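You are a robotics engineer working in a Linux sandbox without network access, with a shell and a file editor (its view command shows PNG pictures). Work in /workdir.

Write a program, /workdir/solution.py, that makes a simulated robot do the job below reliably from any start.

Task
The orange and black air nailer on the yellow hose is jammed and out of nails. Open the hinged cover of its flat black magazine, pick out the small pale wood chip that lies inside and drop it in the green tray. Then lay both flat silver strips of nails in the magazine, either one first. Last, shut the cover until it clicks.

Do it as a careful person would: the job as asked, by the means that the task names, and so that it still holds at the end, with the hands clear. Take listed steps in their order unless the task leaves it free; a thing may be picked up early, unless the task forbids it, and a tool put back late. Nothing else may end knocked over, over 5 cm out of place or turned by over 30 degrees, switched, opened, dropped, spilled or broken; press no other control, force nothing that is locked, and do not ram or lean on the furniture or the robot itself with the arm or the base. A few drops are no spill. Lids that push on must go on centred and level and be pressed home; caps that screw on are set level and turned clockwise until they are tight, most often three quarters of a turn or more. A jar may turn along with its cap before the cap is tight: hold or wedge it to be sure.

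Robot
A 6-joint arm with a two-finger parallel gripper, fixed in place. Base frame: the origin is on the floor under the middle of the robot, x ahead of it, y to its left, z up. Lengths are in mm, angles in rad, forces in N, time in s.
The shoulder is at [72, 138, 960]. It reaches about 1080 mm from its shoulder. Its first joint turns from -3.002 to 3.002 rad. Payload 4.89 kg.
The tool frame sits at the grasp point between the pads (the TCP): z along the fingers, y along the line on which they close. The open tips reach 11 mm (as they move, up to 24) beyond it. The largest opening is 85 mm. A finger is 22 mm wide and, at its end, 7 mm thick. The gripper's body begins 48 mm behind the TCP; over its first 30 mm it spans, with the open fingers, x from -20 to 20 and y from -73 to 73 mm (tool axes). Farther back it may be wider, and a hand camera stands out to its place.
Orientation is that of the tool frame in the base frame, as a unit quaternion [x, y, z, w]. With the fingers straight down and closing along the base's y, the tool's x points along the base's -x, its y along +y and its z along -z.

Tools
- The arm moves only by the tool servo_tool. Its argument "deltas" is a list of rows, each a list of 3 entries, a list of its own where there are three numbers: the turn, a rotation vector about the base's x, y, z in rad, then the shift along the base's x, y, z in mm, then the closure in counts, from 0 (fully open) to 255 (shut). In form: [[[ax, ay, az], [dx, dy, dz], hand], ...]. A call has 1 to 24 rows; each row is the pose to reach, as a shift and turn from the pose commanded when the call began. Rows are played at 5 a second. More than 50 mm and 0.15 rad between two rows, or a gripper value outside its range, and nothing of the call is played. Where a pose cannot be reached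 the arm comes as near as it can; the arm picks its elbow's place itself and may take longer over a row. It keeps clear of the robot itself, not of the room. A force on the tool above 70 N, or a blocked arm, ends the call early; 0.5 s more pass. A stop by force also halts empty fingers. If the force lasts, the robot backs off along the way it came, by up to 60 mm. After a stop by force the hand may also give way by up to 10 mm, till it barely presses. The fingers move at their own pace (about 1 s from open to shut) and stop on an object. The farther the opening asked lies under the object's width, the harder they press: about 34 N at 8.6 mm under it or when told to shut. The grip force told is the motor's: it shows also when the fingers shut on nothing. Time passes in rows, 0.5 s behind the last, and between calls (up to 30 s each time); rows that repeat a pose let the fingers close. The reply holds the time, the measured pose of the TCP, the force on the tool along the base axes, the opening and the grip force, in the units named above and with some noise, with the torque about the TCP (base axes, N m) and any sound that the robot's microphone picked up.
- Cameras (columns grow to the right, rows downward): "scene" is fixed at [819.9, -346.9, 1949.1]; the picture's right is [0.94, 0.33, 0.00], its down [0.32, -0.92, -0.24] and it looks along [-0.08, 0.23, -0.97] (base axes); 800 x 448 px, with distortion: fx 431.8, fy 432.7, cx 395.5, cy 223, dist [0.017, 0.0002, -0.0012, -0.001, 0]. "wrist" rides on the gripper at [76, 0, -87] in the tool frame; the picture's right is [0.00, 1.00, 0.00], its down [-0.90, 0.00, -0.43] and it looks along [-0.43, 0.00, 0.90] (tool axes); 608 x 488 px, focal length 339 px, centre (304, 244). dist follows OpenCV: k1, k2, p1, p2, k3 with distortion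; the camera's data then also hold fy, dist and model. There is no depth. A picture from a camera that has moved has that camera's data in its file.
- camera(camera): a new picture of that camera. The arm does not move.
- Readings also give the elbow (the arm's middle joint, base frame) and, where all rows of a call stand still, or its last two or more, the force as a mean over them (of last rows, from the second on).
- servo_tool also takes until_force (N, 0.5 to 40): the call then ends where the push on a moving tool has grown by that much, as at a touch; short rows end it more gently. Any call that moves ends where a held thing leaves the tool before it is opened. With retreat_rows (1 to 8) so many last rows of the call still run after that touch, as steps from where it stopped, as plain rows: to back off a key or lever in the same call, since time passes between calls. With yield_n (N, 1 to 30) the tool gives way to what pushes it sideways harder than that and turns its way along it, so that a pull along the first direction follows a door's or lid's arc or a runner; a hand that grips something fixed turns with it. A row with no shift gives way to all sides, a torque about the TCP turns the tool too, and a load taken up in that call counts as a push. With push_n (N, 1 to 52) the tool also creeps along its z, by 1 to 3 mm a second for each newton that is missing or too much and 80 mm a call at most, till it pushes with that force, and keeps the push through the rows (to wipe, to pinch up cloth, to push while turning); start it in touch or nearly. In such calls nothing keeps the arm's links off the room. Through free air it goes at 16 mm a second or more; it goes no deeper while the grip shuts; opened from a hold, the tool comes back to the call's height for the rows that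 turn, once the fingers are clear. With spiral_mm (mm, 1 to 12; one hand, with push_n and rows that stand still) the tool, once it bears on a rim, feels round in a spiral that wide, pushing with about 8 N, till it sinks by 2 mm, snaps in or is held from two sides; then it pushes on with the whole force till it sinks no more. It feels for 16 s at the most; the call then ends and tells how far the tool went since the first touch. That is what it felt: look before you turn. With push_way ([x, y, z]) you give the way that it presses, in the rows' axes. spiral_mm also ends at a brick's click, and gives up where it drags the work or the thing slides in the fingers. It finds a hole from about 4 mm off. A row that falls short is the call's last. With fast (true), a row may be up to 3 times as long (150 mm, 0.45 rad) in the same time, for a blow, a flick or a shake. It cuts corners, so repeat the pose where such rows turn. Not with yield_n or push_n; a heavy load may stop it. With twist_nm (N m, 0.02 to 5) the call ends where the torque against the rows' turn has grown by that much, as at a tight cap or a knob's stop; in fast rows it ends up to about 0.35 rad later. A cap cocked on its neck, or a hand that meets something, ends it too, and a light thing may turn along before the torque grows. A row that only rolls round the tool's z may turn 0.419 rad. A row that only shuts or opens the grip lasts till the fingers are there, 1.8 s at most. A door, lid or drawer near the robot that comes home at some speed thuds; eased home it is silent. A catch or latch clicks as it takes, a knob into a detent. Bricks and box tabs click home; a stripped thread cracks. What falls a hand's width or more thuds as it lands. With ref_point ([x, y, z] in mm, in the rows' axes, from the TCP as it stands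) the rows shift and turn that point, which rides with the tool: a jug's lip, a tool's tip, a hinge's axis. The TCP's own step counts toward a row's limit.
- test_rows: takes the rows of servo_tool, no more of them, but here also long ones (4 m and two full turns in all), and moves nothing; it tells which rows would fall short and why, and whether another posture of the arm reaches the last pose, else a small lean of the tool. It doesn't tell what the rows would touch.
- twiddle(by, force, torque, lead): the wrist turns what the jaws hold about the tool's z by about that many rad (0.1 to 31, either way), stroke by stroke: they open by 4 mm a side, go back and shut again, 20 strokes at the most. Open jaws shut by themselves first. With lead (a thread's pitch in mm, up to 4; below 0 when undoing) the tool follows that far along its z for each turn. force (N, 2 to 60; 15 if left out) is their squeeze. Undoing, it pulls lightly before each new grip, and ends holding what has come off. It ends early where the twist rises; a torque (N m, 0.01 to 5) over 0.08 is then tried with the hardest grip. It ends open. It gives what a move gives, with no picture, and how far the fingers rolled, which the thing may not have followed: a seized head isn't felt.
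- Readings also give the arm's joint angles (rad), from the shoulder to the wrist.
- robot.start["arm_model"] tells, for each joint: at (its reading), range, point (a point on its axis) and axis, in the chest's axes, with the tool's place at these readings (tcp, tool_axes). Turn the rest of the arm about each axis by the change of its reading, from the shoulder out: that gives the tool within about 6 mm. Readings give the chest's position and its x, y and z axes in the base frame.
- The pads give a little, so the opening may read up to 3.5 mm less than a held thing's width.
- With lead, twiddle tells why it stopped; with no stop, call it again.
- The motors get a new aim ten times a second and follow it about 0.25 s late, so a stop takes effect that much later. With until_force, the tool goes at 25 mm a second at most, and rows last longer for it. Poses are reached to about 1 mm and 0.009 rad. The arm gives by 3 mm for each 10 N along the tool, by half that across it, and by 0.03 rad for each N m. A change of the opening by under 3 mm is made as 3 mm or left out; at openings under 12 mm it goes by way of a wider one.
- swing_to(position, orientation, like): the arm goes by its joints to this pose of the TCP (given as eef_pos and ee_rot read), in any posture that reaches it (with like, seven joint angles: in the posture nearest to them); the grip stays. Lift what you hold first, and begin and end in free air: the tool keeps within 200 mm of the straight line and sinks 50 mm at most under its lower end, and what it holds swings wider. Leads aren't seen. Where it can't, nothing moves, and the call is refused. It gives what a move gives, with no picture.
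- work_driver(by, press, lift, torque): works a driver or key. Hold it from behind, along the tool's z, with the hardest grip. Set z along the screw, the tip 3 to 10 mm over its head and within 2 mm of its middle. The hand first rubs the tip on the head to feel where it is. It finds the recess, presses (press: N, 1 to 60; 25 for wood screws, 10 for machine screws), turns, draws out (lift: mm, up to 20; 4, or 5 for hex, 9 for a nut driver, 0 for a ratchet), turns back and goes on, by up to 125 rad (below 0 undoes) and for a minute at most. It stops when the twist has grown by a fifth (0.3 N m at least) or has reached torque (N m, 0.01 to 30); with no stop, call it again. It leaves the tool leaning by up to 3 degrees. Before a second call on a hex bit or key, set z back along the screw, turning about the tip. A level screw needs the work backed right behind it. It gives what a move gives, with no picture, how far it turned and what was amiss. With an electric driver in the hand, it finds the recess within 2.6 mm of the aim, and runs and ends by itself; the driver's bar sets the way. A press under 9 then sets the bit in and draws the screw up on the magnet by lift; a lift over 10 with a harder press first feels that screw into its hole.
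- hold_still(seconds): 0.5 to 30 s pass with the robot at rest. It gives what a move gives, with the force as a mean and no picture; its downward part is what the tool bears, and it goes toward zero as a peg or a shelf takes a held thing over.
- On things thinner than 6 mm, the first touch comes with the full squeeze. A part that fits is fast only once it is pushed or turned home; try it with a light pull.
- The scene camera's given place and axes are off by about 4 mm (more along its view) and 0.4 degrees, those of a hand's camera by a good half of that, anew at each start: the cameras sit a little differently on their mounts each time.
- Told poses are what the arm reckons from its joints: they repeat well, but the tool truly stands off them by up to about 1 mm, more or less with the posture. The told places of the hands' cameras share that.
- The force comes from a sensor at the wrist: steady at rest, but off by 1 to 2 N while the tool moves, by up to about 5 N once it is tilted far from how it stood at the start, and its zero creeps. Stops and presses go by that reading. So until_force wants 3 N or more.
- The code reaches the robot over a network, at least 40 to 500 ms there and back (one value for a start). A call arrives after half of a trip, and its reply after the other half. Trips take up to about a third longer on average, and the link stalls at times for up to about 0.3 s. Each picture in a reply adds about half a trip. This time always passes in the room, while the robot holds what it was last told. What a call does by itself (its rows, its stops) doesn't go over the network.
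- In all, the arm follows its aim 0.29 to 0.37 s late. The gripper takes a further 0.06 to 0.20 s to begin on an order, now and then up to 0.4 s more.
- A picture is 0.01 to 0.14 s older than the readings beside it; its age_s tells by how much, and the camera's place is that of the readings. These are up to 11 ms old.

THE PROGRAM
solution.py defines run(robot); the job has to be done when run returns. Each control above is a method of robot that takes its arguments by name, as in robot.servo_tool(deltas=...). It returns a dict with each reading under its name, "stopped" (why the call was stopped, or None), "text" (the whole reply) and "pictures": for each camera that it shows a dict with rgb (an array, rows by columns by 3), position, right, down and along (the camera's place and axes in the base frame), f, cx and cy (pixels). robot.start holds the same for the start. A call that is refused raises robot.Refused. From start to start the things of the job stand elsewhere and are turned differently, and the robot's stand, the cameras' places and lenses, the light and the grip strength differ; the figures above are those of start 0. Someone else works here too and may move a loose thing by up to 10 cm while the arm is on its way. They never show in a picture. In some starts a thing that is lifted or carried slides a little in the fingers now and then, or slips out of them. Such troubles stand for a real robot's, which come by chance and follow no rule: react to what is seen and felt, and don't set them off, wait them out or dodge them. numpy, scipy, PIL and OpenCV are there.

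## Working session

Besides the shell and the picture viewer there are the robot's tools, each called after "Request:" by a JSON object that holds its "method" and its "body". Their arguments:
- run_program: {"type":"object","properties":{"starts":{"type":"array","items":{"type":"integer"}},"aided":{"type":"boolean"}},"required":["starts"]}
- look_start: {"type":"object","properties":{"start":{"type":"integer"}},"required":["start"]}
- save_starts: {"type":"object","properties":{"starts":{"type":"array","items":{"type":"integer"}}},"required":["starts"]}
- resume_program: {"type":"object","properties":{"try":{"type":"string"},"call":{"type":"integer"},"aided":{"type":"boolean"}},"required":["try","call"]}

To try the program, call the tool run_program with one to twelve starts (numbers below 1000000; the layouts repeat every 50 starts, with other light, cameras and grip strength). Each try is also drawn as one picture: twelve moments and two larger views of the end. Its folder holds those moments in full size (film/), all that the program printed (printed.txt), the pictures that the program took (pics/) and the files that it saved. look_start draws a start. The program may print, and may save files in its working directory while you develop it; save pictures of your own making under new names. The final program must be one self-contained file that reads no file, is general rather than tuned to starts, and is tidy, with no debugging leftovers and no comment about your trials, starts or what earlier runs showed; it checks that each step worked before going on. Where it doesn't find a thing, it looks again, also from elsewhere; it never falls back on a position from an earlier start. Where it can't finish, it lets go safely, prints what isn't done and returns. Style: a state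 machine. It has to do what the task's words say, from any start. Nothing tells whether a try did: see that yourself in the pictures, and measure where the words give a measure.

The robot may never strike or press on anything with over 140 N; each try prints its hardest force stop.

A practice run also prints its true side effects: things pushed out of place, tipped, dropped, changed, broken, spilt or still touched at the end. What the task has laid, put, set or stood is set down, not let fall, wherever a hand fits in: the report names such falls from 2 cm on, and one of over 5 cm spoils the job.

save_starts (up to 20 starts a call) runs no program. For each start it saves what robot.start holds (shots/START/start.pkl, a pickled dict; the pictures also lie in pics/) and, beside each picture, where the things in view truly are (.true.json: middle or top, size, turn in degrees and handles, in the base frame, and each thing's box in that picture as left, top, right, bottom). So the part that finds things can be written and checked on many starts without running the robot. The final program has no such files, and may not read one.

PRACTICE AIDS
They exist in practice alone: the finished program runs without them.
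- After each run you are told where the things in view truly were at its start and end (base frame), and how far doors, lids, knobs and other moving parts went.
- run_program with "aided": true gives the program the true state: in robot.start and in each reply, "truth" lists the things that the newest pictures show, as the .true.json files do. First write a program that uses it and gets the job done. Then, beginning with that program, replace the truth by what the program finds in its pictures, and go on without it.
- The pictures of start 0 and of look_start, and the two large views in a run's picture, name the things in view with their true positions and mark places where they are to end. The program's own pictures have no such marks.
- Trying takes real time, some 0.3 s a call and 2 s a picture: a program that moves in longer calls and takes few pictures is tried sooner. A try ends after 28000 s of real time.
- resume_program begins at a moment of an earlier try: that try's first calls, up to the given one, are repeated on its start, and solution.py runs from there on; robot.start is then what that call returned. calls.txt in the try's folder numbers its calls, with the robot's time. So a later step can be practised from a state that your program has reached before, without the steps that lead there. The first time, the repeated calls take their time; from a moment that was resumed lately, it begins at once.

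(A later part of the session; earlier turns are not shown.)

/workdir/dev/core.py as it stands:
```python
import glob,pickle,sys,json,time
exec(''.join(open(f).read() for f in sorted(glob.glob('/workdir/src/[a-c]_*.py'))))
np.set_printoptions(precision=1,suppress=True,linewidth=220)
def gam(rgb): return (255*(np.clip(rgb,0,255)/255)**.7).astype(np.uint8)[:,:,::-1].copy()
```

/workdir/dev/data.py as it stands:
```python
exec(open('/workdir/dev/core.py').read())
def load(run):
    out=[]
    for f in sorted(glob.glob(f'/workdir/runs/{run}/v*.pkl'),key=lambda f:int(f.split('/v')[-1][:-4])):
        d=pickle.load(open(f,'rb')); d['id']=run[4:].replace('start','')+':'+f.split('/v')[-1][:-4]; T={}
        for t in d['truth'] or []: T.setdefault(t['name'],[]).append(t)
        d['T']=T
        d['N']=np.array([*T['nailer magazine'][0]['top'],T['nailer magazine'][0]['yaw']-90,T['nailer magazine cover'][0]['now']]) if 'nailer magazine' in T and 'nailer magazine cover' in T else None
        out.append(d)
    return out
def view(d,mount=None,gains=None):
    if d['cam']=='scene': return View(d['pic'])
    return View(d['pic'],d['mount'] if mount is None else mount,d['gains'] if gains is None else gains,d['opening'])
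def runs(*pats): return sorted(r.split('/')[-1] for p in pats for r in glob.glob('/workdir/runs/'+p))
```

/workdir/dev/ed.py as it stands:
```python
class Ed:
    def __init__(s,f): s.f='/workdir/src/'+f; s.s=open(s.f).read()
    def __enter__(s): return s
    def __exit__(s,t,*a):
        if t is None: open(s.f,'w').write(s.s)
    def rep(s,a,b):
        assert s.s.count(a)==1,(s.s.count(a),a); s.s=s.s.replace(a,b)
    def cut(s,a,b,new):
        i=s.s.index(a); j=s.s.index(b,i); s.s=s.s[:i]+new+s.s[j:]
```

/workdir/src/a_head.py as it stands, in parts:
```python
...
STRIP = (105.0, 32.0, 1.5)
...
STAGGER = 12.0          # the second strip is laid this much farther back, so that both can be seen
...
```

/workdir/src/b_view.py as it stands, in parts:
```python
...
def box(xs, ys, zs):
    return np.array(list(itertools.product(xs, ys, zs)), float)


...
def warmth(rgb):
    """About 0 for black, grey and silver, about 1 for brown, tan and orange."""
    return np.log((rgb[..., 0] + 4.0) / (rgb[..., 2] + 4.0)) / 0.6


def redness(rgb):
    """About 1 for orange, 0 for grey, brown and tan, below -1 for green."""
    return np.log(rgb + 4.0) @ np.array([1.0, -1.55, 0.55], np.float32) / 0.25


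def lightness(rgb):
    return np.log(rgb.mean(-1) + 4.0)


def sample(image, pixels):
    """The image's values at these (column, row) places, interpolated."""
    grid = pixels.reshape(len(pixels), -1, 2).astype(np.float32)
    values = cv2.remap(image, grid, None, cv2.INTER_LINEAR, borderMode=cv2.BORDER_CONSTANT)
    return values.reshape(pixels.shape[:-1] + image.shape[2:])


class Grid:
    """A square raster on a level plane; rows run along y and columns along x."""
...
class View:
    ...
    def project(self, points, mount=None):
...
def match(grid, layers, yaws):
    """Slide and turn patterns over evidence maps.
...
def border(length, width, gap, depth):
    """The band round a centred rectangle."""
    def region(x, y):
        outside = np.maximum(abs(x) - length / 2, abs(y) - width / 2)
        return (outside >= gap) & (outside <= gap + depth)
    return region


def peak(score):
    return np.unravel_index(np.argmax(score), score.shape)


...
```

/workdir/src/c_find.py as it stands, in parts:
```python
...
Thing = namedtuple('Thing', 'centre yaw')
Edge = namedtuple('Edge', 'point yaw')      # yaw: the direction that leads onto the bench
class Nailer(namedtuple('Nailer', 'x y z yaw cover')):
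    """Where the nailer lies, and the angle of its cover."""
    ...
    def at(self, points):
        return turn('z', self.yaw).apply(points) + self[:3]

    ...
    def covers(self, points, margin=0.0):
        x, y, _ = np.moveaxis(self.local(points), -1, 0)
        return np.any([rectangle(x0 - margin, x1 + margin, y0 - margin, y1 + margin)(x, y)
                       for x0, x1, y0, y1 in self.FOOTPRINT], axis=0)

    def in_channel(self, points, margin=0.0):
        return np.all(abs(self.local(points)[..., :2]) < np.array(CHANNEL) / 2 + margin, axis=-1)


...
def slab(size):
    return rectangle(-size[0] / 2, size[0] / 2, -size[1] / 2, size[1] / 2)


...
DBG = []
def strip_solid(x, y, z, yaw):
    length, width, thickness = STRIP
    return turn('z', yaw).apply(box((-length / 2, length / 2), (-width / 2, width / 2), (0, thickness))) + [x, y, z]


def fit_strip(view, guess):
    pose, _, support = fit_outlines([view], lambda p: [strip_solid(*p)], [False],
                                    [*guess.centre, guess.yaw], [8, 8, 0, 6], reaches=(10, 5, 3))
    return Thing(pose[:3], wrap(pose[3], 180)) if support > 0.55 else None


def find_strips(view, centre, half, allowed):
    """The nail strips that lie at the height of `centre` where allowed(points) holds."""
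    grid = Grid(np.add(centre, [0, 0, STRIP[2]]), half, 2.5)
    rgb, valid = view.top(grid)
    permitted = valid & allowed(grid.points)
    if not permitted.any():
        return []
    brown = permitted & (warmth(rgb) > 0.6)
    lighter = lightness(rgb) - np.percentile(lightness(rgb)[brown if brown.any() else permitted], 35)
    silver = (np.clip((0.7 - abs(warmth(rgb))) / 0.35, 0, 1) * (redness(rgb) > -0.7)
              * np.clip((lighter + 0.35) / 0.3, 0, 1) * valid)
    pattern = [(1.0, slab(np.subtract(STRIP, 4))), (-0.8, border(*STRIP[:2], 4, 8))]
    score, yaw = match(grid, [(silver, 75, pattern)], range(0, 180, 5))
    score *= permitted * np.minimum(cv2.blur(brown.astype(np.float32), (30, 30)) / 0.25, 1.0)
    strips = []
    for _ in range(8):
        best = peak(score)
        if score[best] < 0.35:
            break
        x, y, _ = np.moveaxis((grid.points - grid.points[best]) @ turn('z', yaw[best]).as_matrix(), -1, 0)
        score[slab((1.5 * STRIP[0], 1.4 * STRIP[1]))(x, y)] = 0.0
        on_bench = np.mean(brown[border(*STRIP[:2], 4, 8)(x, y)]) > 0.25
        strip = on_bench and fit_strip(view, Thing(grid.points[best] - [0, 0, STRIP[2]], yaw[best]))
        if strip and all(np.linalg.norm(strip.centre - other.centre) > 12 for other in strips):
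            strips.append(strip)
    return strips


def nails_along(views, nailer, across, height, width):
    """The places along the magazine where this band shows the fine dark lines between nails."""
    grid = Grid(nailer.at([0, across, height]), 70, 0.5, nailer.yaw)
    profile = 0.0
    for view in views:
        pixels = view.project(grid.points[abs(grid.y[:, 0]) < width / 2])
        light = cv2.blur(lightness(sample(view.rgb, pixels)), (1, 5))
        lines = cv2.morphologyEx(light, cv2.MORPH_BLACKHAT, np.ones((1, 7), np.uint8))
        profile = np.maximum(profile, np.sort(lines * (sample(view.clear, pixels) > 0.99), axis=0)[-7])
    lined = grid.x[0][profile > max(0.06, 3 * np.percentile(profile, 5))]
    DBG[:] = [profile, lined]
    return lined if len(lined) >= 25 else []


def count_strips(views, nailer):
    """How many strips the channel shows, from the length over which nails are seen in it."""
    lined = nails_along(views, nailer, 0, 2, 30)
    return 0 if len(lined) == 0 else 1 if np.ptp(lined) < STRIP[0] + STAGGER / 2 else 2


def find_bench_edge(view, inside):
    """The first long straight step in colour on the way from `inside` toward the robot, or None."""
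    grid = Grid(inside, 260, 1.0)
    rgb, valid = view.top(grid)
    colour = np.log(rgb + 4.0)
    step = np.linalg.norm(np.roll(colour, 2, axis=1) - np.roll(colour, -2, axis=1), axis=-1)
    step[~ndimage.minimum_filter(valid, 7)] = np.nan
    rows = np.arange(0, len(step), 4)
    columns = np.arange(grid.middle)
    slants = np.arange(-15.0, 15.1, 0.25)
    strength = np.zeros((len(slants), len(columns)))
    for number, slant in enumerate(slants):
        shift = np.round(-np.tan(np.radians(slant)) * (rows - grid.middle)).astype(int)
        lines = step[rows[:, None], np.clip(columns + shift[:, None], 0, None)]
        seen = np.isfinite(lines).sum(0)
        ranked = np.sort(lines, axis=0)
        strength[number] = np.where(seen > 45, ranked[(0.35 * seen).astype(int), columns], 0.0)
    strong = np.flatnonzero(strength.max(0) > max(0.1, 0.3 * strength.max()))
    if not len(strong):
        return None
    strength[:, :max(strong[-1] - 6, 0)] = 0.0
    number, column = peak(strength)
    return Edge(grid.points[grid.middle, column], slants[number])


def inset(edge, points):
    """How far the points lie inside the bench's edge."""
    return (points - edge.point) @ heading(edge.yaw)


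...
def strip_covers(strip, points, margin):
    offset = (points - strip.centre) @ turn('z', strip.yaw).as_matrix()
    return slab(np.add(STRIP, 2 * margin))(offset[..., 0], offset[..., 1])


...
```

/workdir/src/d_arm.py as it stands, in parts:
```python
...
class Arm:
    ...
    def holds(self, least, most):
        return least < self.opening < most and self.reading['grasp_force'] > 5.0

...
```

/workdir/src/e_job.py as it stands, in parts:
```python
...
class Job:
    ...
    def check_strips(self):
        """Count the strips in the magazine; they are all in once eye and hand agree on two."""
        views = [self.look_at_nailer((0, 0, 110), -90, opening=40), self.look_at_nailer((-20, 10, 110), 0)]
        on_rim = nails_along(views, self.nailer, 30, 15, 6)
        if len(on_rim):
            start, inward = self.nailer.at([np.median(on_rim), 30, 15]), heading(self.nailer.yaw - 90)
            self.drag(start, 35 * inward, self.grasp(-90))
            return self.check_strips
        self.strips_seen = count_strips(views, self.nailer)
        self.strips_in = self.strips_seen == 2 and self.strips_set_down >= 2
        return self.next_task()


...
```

View /workdir/v/a.png

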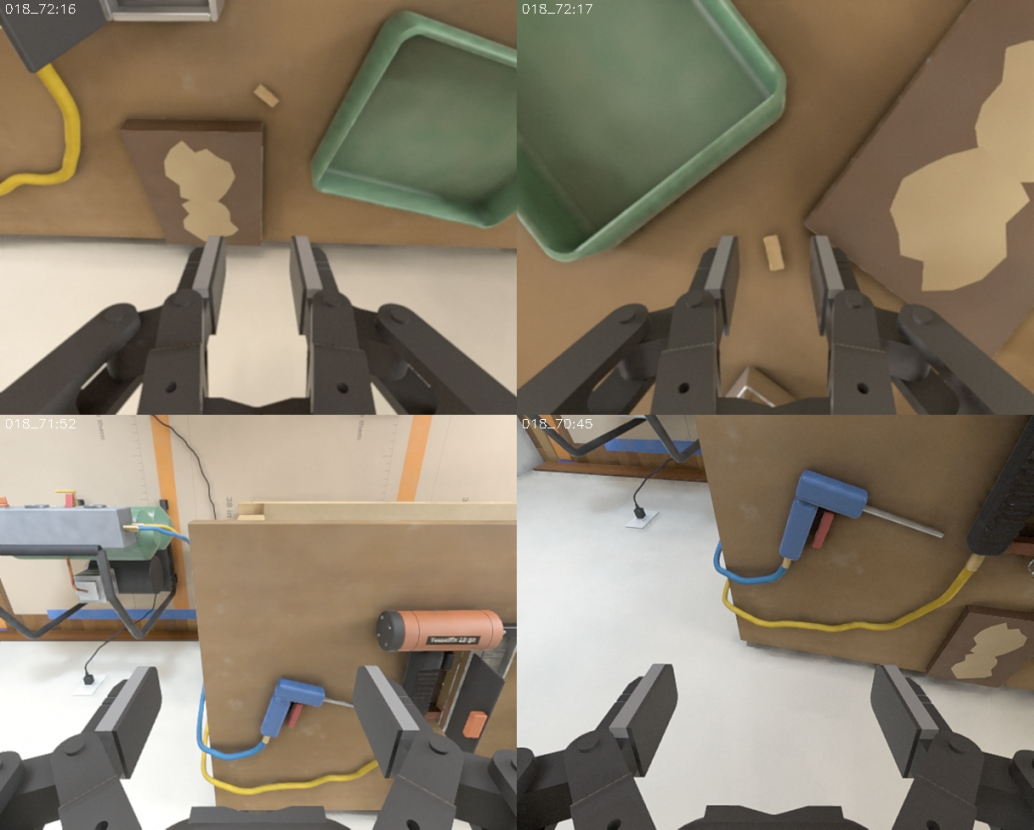

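```bash
cd /workdir; python - <<'E'
exec(open('dev/ed.py').read())
with Ed('c_find.py') as e:
    e.cut('def nails_along','def find_bench_edge','''def count_strips(views, nailer):
    """How many strips the channel shows, from the length over which nails are seen in it."""
    lined = nails_along(views, Thing(nailer.at([0, 0, 2]), nailer.yaw), 140, 30)
    return 0 if len(lined) < 25 else 1 if np.ptp(lined) < STRIP[0] + STAGGER / 2 else 2


''')
    e.rep('def strip_solid','''def nails_along(views, band, length, width):
    """The places along this band, in half millimetres, that show the fine dark lines between nails."""
    grid = Grid(band.centre, length / 2, 0.5, band.yaw)
    profile = 0.0
    for view in views:
        pixels = view.project(grid.points[abs(grid.y[:, 0]) < width / 2])
        light = cv2.blur(lightness(sample(view.rgb, pixels)), (1, 5))
        lines = cv2.morphologyEx(light, cv2.MORPH_BLACKHAT, np.ones((1, 7), np.uint8))
        profile = np.maximum(profile, np.sort(lines * (sample(view.clear, pixels) > 0.99), axis=0)[-7])
    DBG[:] = [profile]
    return grid.x[0][profile > 0.05]


def strip_solid''')
with Ed('e_job.py') as e:
    e.rep('''        on_rim = nails_along(views, self.nailer, 30, 15, 6)
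        if len(on_rim):''','''        on_rim = nails_along(views, Thing(self.nailer.at([0, 30, 15]), self.nailer.yaw), 140, 6)
        if len(on_rim) > 25:''')
E
cat > dev/test_strips.py <<'E'
exec(open('dev/data.py').read())
from multiprocessing import Pool
def one(r):
    D=load(r); out=[]; M=D[6]['N'] if D[6]['N'] is not None else D[5]['N']; edge=Edge(np.array([M[0]-239,0,880.]),0); n=0
    for k,d in enumerate(D):
        if d['state'] not in('choose_strip','slide_strip','pick_strip','fetch_strip') or k>55: continue
        v=view(d); N=Nailer(*d['nailer']); far=d['state']=='choose_strip'
        c=np.append(d['tip'][:2],N.bench)
        S=find_strips(v,c,420 if far else 160,lambda p:(inset(edge,p)>0)&~N.covers(p))
        T=[np.array(t['centre'],float) for t in d['T'].get('brad strip',[]) if not N.in_channel(t['centre'])]
        for s in S:
            e=min([np.linalg.norm((s.centre-t)[:2]) for t in T],default=999)
            l=nails_along([v],Thing(s.centre+[0,0,1.5],s.yaw),96,24)
            out.append(('true' if e<25 else 'false',far,d['id'],len(l),round(float(np.percentile(DBG[0],75)),3),round(e,1)))
        for t in T:
            px=v.project(t+box((-55,55),(-55,55),(0,)))
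            if (sample(v.clear,px[None])>.99).all() and not any(np.linalg.norm((s.centre-t)[:2])<25 for s in S) and abs(t-c)[:2].max()<(360 if far else 100): out.append(('miss',far,d['id'],0,0,0))
    return out
R=sum(Pool(8).map(one,runs(*sys.argv[1:])),[])
for far in(True,False):
    t=[x for x in R if x[0]=='true' and x[1]==far]; f=[x for x in R if x[0]=='false' and x[1]==far]
    print('far' if far else 'near',len(t),'low',[x[2:5] for x in sorted(t,key=lambda x:x[3])[:10]]); print(' err',[(x[2],x[5]) for x in sorted(t,key=lambda x:-x[5])[:8]])
    print(' false',len(f),[x[2:5] for x in sorted(f,key=lambda x:-x[3])[:12]])
print('miss',[x[1:3] for x in R if x[0]=='miss'])
E
nproc; python dev/test_strips.py "016*" "017*" "018*" | sed 's/np.float64//g'
```

```text
2
far 202 low [('58:16', 0, 0.025), ('58:17', 0, 0.021), ('59:17', 0, 0.019), ('59:17', 0, 0.016), ('59:18', 0, 0.016), ('59:18', 0, 0.02), ('59:24', 0, 0.016), ('60:16', 0, 0.015), ('60:17', 0, 0.01), ('60:17', 0, 0.008)]
 err [('62:30', (20.7)), ('74:30', (3.2)), ('74:36', (3.0)), ('50:18', (2.8)), ('66:21', (2.8)), ('74:21', (2.8)), ('62:16', (2.7)), ('50:17', (2.6))]
 false 57 [('75:28', 152, 0.12), ('75:23', 151, 0.119), ('75:22', 143, 0.119), ('75:22', 115, 0.088), ('75:23', 112, 0.09), ('75:28', 83, 0.065), ('75:34', 83, 0.069), ('73:21', 82, 0.063), ('73:27', 81, 0.064), ('74:22', 80, 0.09), ('74:36', 77, 0.085), ('74:25', 76, 0.077)]
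near 150 low [('70:36', 0, 0.01), ('70:37', 0, 0.009), ('71:42', 0, 0.005), ('71:43', 0, 0.005), ('71:45', 0, 0.005), ('71:46', 0, 0.005), ('74:43', 0, 0.007), ('74:44', 0, 0.005), ('54:20', 29, 0.015), ('71:28', 37, 0.028)]
 err [('51:21', (19.7)), ('65:20', (17.3)), ('66:24', (15.8)), ('71:25', (7.8)), ('63:26', (6.1)), ('62:28', (6.0)), ('74:26', (2.3)), ('61:25', (2.1))]
 false 6 [('58:20', 71, 0.082), ('58:23', 71, 0.082), ('69:22', 47, 0.048), ('67:25', 18, 0.006), ('62:35', 11, 0.008), ('67:25', 0, 0.003)]
miss [(True, '62:32')]
```

```bash
cd /workdir; cat > dev/t11.py <<'E'
exec(open('dev/data.py').read())
ims=[]
for a in sys.argv[1:]:
    r,i=a.split(':'); D=load(runs(r.replace('_','_start'))[0]); d=D[int(i)-1]; M=D[6]['N']; edge=Edge(np.array([M[0]-239,0,880.]),0)
    v=view(d); N=Nailer(*d['nailer']); far=d['state']=='choose_strip'; c=np.append(d['tip'][:2],N.bench)
    S=find_strips(v,c,420 if far else 160,lambda p:(inset(edge,p)>0)&~N.covers(p)); im=gam(v.rgb)
    for s in S: cv2.polylines(im,[cv2.convexHull(v.project(strip_solid(*s.centre,s.yaw)).round().astype(np.int32))],True,(0,0,255),1)
    for t in d['T'].get('brad strip',[]): cv2.circle(im,tuple(v.project(np.array([t['centre']],float))[0].astype(int)),4,(0,255,0),-1)
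    cv2.putText(im,a+' '+d['state'],(5,15),0,0.6,(255,0,0),2); ims.append(im)
while len(ims)%3: ims.append(ims[0]*0)
cv2.imwrite('v/a.png',cv2.resize(np.vstack([np.hstack(ims[i:i+3]) for i in range(0,len(ims),3)]),None,fx=.75,fy=.75,interpolation=cv2.INTER_AREA))
E
python dev/t11.py 016_51:21 017_65:20 017_66:24 016_58:20 017_69:22 017_62:30 017_62:32 017_67:25 018_71:25
```

```text
(no output)
```

View /workdir/v/a.png

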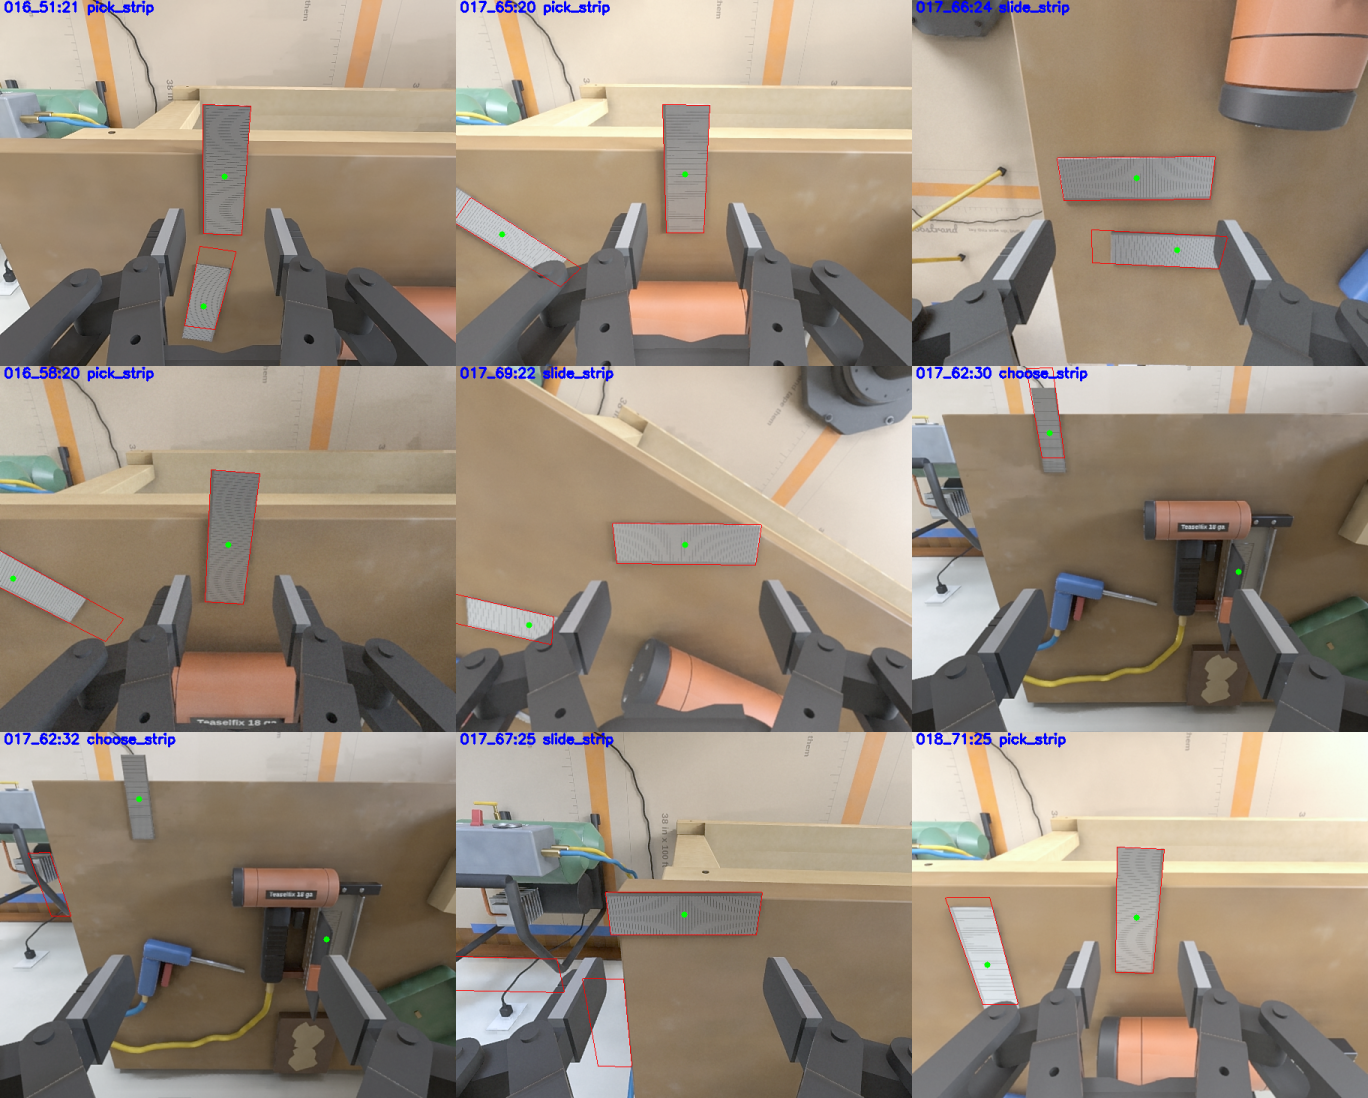

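```bash
cd /workdir; python - <<'E'
exec(open('dev/ed.py').read())
with Ed('c_find.py') as e:
    e.cut('def find_strips','def count_strips','''def bench_top(rgb, permitted):
    """The cells inside the outline of the wide brown areas, and how much lighter than these each cell is."""
    brown = permitted & (warmth(rgb) > 0.5) & (abs(redness(rgb)) < 0.5)
    lighter = lightness(rgb) - (np.percentile(lightness(rgb)[brown], 35) if brown.any() else 0.0)
    wide = ndimage.binary_opening(brown & (lighter < 0.6), np.ones((17, 17))).astype(np.uint8)
    if wide.any():
        cv2.fillConvexPoly(wide, cv2.convexHull(cv2.findNonZero(wide)), 1)
    return wide > 0, lighter


def find_strips(view, centre, half, allowed):
    """The nail strips that lie on the bench, at the height of `centre`, where allowed(points) holds."""
    grid = Grid(np.add(centre, [0, 0, STRIP[2]]), half, 2.5)
    rgb, valid = view.top(grid)
    permitted = valid & allowed(grid.points)
    top, lighter = bench_top(rgb, permitted)
    silver = (np.clip((0.7 - abs(warmth(rgb))) / 0.35, 0, 1) * (redness(rgb) > -0.7)
              * np.clip((lighter + 0.35) / 0.3, 0, 1))
    evidence = (silver - 0.5) * permitted * ndimage.binary_dilation(top, iterations=3)
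    pattern = [(1.0, slab(np.subtract(STRIP, 4))), (-0.5, border(*STRIP[:2], 4, 8))]
    score, yaw = match(grid, [(evidence, 75, pattern)], range(0, 180, 5))
    score *= permitted * ndimage.binary_dilation(top, iterations=4)
    strips = []
    for _ in range(6):
        best = peak(score)
        if score[best] < 0.2:
            break
        guess = Thing(grid.points[best] - [0, 0, STRIP[2]], yaw[best])
        strip = fit_strip(view, guess); SC.append((score[best],strip))
        if strip and all(np.linalg.norm(strip.centre - other.centre) > 12 for other in strips):
            strips.append(strip)
        score[strip_covers(guess, grid.points, 15)] = 0.0
    return strips


SC = []
''')
s=open('dev/test_strips.py').read()
s=s.replace("l=nails_along([v],Thing(s.centre+[0,0,1.5],s.yaw),96,24)","sc=[a for a,b in SC if b is s][0]").replace("len(l),round(float(np.percentile(DBG[0],75)),3)","round(float(sc),2),s.centre[:2].round().tolist()").replace("x[2:5] for x in sorted(t,","x[2:4] for x in sorted(t,").replace("Pool(8)","Pool(2)").replace("d['id']","r[1:3]+'_'+d['id']")
open('dev/test_strips.py','w').write(s)
E
time python dev/test_strips.py "015*" "016*" "017*" "018*" | sed 's/np.float64//g'
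```

```text
far 228 low [('18_70:21', 0.21), ('17_61:16', 0.28), ('17_65:16', 0.29), ('16_67:16', 0.37), ('15_67:14', 0.38), ('17_67:16', 0.4), ('16_67:18', 0.42), ('15_67:15', 0.43), ('15_67:23', 0.43), ('16_67:17', 0.43)]
 err [('18_74:30', (3.2)), ('15_67:14', (3.0)), ('18_74:36', (3.0)), ('16_50:18', (2.8)), ('17_66:21', (2.8)), ('18_74:21', (2.8)), ('17_62:16', (2.7)), ('17_65:18', (2.6))]
 false 15 [('18_73:20', 0.75, [789.0, -412.0]), ('18_73:20', 0.75, [697.0, -405.0]), ('18_73:21', 0.75, [697.0, -406.0]), ('18_73:21', 0.75, [789.0, -412.0]), ('18_73:27', 0.75, [789.0, -412.0]), ('18_75:22', 0.75, [729.0, -424.0]), ('18_75:23', 0.75, [728.0, -424.0]), ('18_75:28', 0.75, [728.0, -424.0]), ('18_75:22', 0.74, [613.0, -321.0]), ('18_75:23', 0.74, [613.0, -321.0]), ('18_75:34', 0.71, [803.0, -62.0]), ('18_75:28', 0.7, [803.0, -63.0])]
near 155 low [('18_71:43', 0.27), ('17_67:28', 0.33), ('18_74:26', 0.34), ('17_67:25', 0.38), ('18_73:22', 0.38), ('16_51:20', 0.42), ('16_57:22', 0.43), ('16_51:21', 0.44), ('18_74:32', 0.44), ('16_50:29', 0.45)]
 err [('16_57:20', (16.9)), ('18_73:22', (7.2)), ('18_74:26', (2.3)), ('17_61:25', (2.1)), ('17_66:24', (2.1)), ('18_70:25', (2.0)), ('15_56:21', (1.9)), ('18_74:26', (1.9))]
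 false 0 []
miss []
real	1m0.607s
user	1m44.137s
sys	0m1.379s
```

```bash
cd /workdir && ls && wc -l src/* && cat mk.sh && cat src/a_head.py src/b_view.py
```

```text
dev
lg.sh
mk.sh
pics
runs
shots
solution.py
src
start0
summ.py
v
   38 src/a_head.py
  260 src/b_view.py
  331 src/c_find.py
  148 src/d_arm.py
  475 src/e_job.py
 1252 total
#!/bin/bash
cd /workdir; cat src/[a-e]_*.py > solution.py; [ "$1" = final ] || cat dev/hook.py >> solution.py; [ "$1" = inject ] && cat dev/keys.py dev/plan.py dev/inject.py >> solution.py; python -c "import solution" && wc -l solution.py
import heapq
import itertools
from collections import Counter, namedtuple

import cv2
import numpy as np
from scipy import ndimage
from scipy.spatial import ConvexHull
from scipy.spatial.transform import Rotation

CAMERA_PLACE = np.array([76.0, 0.0, -87.0])
CAMERA_AXES = np.array([[0.0, 1.0, 0.0], [-0.9026, 0.0, -0.4305], [-0.4305, 0.0, 0.9026]])


# The nailer, in its own axes: the origin is the middle of the magazine's floor, x runs
# from the nose to the rear, y from the hinge to the tab, z up.
HINGE = np.array([0.0, -32.0, 18.0])
FLOOR_HEIGHT = 20.0
CHANNEL = (160.0, 54.0)
FULLY_OPEN = 95.0

STRIP = (105.0, 32.0, 1.5)
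CHIP = (20.0, 8.0, 3.0)
TRAY = (200.0, 140.0, 35.0)
USUAL_BENCH_HEIGHT = 880.0

EDGE_INSET = 15.0       # how far inside the bench's edge a strip's middle is left
SLIDE_LAG = 4.0         # by how much a slid strip stays behind the fingertips
GRIP_OFFSET = 34.0      # from a strip's middle to where it is gripped, at the least
GRIP_DEPTH = 7.0        # how far the fingertips reach below a gripped strip's top
LAY_ROLL = -24.0        # the lean of the hand that clears the open cover
LAY_SHIFT = -5.2        # off the channel's middle, so that the leaning fingers clear its wall
STAGGER = 12.0          # the second strip is laid this much farther back, so that both can be seen

# The arm's links.
ARM_OFFSET, WRIST_LINK, WRIST_TO_TCP, LONGEST_STRETCH = 134.0, 100.0, 242.0, 806.0


# ---------------------------------------------------------------- geometry

def turn(axis, degrees):
    return Rotation.from_euler(axis, degrees, degrees=True)


def heading(degrees):
    """The level unit vector at this angle from the base's x."""
    return turn('z', degrees).apply([1.0, 0.0, 0.0])


def wrap(degrees, period=360.0):
    return (degrees + period / 2) % period - period / 2


def box(xs, ys, zs):
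    return np.array(list(itertools.product(xs, ys, zs)), float)


def tip_reach(opening):
    """How far the fingertips stand beyond the TCP at this opening."""
    return float(np.interp(opening, [0, 15, 32, 40, 56, 70, 85],
                           [24.3, 24.4, 23.7, 22.7, 20.1, 16.5, 11.3]))


def finger_solids(opening):
    """Convex pieces that enclose the fingers and their links, in tool axes."""
    tip, gap = tip_reach(opening), opening / 2
    pieces = [box((-14, 14), (-40, 40), (-60, -47))]
    for side in (-1, 1):
        pad = box((-11, 11), (gap, gap + 12), (tip - 40, tip))
        joint = box((-13, 13), (gap, gap + 28), (tip - 50, tip - 34))
        knuckle = box((-14, 14), (min(gap, 10), 66), (-60, -55))
        pieces += [pad * [1, side, 1], np.vstack([joint, knuckle]) * [1, side, 1]]
    return pieces


# ---------------------------------------------------------------- pictures

def warmth(rgb):
    """About 0 for black, grey and silver, about 1 for brown, tan and orange."""
    return np.log((rgb[..., 0] + 4.0) / (rgb[..., 2] + 4.0)) / 0.6


def redness(rgb):
    """About 1 for orange, 0 for grey, brown and tan, below -1 for green."""
    return np.log(rgb + 4.0) @ np.array([1.0, -1.55, 0.55], np.float32) / 0.25


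def lightness(rgb):
    return np.log(rgb.mean(-1) + 4.0)


def sample(image, pixels):
    """The image's values at these (column, row) places, interpolated."""
    grid = pixels.reshape(len(pixels), -1, 2).astype(np.float32)
    values = cv2.remap(image, grid, None, cv2.INTER_LINEAR, borderMode=cv2.BORDER_CONSTANT)
    return values.reshape(pixels.shape[:-1] + image.shape[2:])


class Grid:
    """A square raster on a level plane; rows run along y and columns along x."""

    def __init__(self, centre, half, cell, yaw=0.0):
        self.centre, self.cell, self.yaw = np.array(centre, float), cell, yaw
        self.middle = int(round(half / cell))
        ticks = np.arange(-self.middle, self.middle + 1) * float(cell)
        self.x, self.y = np.meshgrid(ticks, ticks)
        self.points = (self.centre + self.x[..., None] * heading(yaw)
                       + self.y[..., None] * heading(yaw + 90))


class View:
    """One picture with its camera.

    `mount` corrects the told camera: a shift (mm) and a turn (degrees) in its own axes.
    `gains` is the white balance. With `opening`, the fingers are masked out.
    """

    def __init__(self, picture, mount=np.zeros(6), gains=1.0, opening=None):
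        self.picture, self.mount = picture, mount
        self.rgb = (picture['rgb'] * gains).astype(np.float32)
        self.told_axes = np.array([picture[k] for k in ('right', 'down', 'along')], float)
        self.clear = np.zeros(self.rgb.shape[:2], np.float32)
        self.clear[3:-3, 3:-3] = 1.0
        for piece in finger_solids(opening) if opening is not None else []:
            outline = cv2.convexHull(self.project(self.from_tool(piece), np.zeros(6)).round().astype(np.int32))
            cv2.fillConvexPoly(self.clear, outline, 0.0)
            cv2.polylines(self.clear, [outline], True, 0.0, 15)

    def camera(self, mount=None):
        mount = self.mount if mount is None else mount
        axes = Rotation.from_rotvec(np.radians(mount[3:])).as_matrix() @ self.told_axes
        return self.picture['position'] + mount[:3] @ self.told_axes, axes

    def from_tool(self, points):
        """Base coordinates of points given in the axes of the tool that bears the camera."""
        return self.picture['position'] + (points - CAMERA_PLACE) @ CAMERA_AXES.T @ self.told_axes

    def project(self, points, mount=None):
        position, axes = self.camera(mount)
        local = (points - position) @ axes.T
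        flat = local[..., :2] / np.maximum(local[..., 2:], 1.0)
        radial = self.picture.get('dist', [0.0])[0]
        flat = flat * (1 + radial * np.minimum((flat ** 2).sum(-1, keepdims=True), 2.0))
        focal = self.picture['f']
        return flat * [focal, self.picture.get('fy', focal)] + [self.picture['cx'], self.picture['cy']]

    def top(self, grid):
        """The picture laid on the grid's plane: colours, and where they are valid."""
        pixels = self.project(grid.points)
        span = np.linalg.norm(self.picture['position'] - grid.centre)
        blur = max(0.6, 0.4 * grid.cell * self.picture['f'] / span)
        return sample(cv2.GaussianBlur(self.rgb, (0, 0), blur), pixels), sample(self.clear, pixels) > 0.99


def match(grid, layers, yaws):
    """Slide and turn patterns over evidence maps.

    `layers` holds pairs of a map on the grid and a pattern. A pattern is a list of
    (weight, function of x and y that tells the cells of a region); each region adds its
    mean evidence, times its weight. Returns the best score and yaw for each cell.
    """
    best = np.full(grid.x.shape, -np.inf, np.float32)
    best_yaw = np.zeros(grid.x.shape)
    for yaw in yaws:
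        score = 0.0
        for evidence, half, pattern in layers:
            patch = Grid(np.zeros(3), half, grid.cell, -yaw).points
            kernel = 0.0
            for weight, region in pattern:
                cells = region(patch[..., 0], patch[..., 1])
                kernel = kernel + weight * cells / cells.sum()
            score = score + cv2.filter2D(evidence.astype(np.float32), -1, kernel.astype(np.float32),
                                         borderType=cv2.BORDER_CONSTANT)
        best_yaw[score > best] = yaw + grid.yaw
        best = np.maximum(best, score)
    return best, best_yaw


def rectangle(x0, x1, y0, y1):
    return lambda x, y: (x >= x0) & (x <= x1) & (y >= y0) & (y <= y1)


def border(length, width, gap, depth):
    """The band round a centred rectangle."""
    def region(x, y):
        outside = np.maximum(abs(x) - length / 2, abs(y) - width / 2)
        return (outside >= gap) & (outside <= gap + depth)
    return region


def peak(score):
    return np.unravel_index(np.argmax(score), score.shape)


# ---------------------------------------------------------------- outline fitting

def hidden(eye, points, solid):
    """Which of the points lie behind or inside this convex solid, seen from the eye."""
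    faces = ConvexHull(solid).equations
    slope = (points - eye) @ faces[:, :3].T
    crossing = -(faces[:, :3] @ eye + faces[:, 3]) / np.where(slope == 0, 1e-9, slope)
    enter = np.where(slope < 0, crossing, -np.inf).max(1)
    leave = np.where(slope >= 0, crossing, np.inf).min(1)
    return (enter < leave) & (enter < 1.0)


def outline_samples(view, solids, mount):
    """Evenly spaced places on the solids' visible outlines.

    Returns, for each place, its weights over all vertices, the outward normal in the
    picture and the number of its solid.
    """
    vertices = np.vstack(solids)
    pixels = view.project(vertices, mount)
    weights, normals, owners, first = [], [], [], 0
    for number, solid in enumerate(solids):
        ring = first + ConvexHull(pixels[first:first + len(solid)]).vertices
        first += len(solid)
        for a, b in zip(ring, np.roll(ring, -1)):
            side = pixels[b] - pixels[a]
            length = np.linalg.norm(side)
            count = int(min(length / 5, 60))
            for share in (np.arange(count) + 0.5) / max(count, 1):
                row = np.zeros(len(vertices))
                row[a], row[b] = 1 - share, share
                weights.append(row)
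                normals.append([side[1] / length, -side[0] / length])
                owners.append(number)
    weights = np.reshape(weights, (-1, len(vertices)))
    normals, owners = np.reshape(normals, (-1, 2)), np.array(owners, int)
    points = weights @ vertices
    keep = sample(view.clear, view.project(points, mount)) > 0.99 if len(points) else owners > 0
    for number, solid in enumerate(solids):
        keep &= (owners == number) | ~hidden(view.camera(mount)[0], points, solid)
    return weights[keep], normals[keep], owners[keep]


def find_edges(view, pixels, normals, orange, reach):
    """Along each normal, the offset of the edge where orange (or else grey) ends; nan if none."""
    steps = np.arange(-reach - 3.0, reach + 3.1, 0.5)
    tangents = normals[:, ::-1] * [-1, 1]
    line = pixels[:, None] + steps[:, None] * normals[:, None]
    profile = np.mean([sample(view.rgb, line + shift * tangents[:, None]) for shift in (-2, -1, 0, 1, 2)], 0)
    inner, outer = profile[:, 1:-11], profile[:, 11:-1]
    warmer, lighter = warmth(outer) - warmth(inner), lightness(outer) - lightness(inner)
    grey_ends = (warmth(inner) < 0.75) & ((warmer > 0.3) | ((lighter > 0.3) & (warmer > -0.25)))
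    orange_ends = redness(inner) - redness(outer) > 0.3
    change = np.linalg.norm(profile[:, 8:-4] - profile[:, 4:-8], axis=-1)
    crest = (change[:, 1:-1] >= change[:, :-2]) & (change[:, 1:-1] > change[:, 2:])
    fits = np.where(orange[:, None], orange_ends, grey_ends) & (sample(view.clear, line)[:, 6:-6] > 0.99)
    offsets = steps[7:-7]
    strength = change[:, 1:-1] * (crest & fits[:, 1:-1]) * np.exp(-0.5 * (offsets / reach) ** 2)
    rows, best = np.arange(len(pixels)), strength.argmax(1)
    before, at, after = (change[rows, best + k] for k in range(3))
    offset = offsets[best] + 0.25 * (after - before) / np.maximum(2 * at - before - after, 1e-3)
    return np.where(strength[rows, best] > 4.0, offset, np.nan)


def fit_outlines(views, model, orange, guess, spread, mount_spread=np.zeros(6), reaches=(14, 8, 4, 3)):
    """Fit `model` (parameters -> convex solids) to the edges in the views.

    `spread` is how far each parameter may be expected to be off (0 holds it), and
    `mount_spread` the same for the camera's mount. Returns the parameters, the mount and
    the share of the outline that lies on an edge, in the view where that is least.
    """
    start = np.concatenate([guess, views[0].mount])
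    spread = np.concatenate([spread, mount_spread])
    free, state, support = spread > 0, start.copy(), 0.0
    for reach in reaches:
        solids, seen, sought = model(state[:-6]), [], []
        for view in views:
            weights, normals, owners = outline_samples(view, solids, state[-6:])
            if len(owners):
                pixels = view.project(weights @ np.vstack(solids), state[-6:])
                offsets = find_edges(view, pixels, normals, np.array(orange)[owners], reach)
                found = np.isfinite(offsets)
                seen.append((view, weights[found], normals[found], ((pixels * normals).sum(1) + offsets)[found]))
                sought.append(max(len(owners), 25 * len(solids)))
        if sum(len(entry[3]) for entry in seen) < 8:
            return state[:-6], state[-6:], 0.0

        def misses(trial):
            vertices = np.vstack(model(trial[:-6]))
            return np.concatenate([(view.project(weights @ vertices, trial[-6:]) * normals).sum(1) - goal
                                   for view, weights, normals, goal in seen])

        for _ in range(4):
            miss = misses(state)
            slopes = np.array([(misses(state + 0.01 * unit) - miss) / 0.01 for unit in np.eye(len(state))[free]])
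            weighted = slopes / (1 + (miss / (reach / 4)) ** 2)
            prior = spread[free] ** -2.0
            state[free] -= np.linalg.solve(weighted @ slopes.T + np.diag(prior),
                                           weighted @ miss + prior * (state - start)[free])
        hits = np.split(abs(misses(state)) < 1.5, np.cumsum([len(entry[3]) for entry in seen])[:-1])
        support = min(hit.sum() / count for hit, count in zip(hits, sought))
    return state[:-6], state[-6:], support
```

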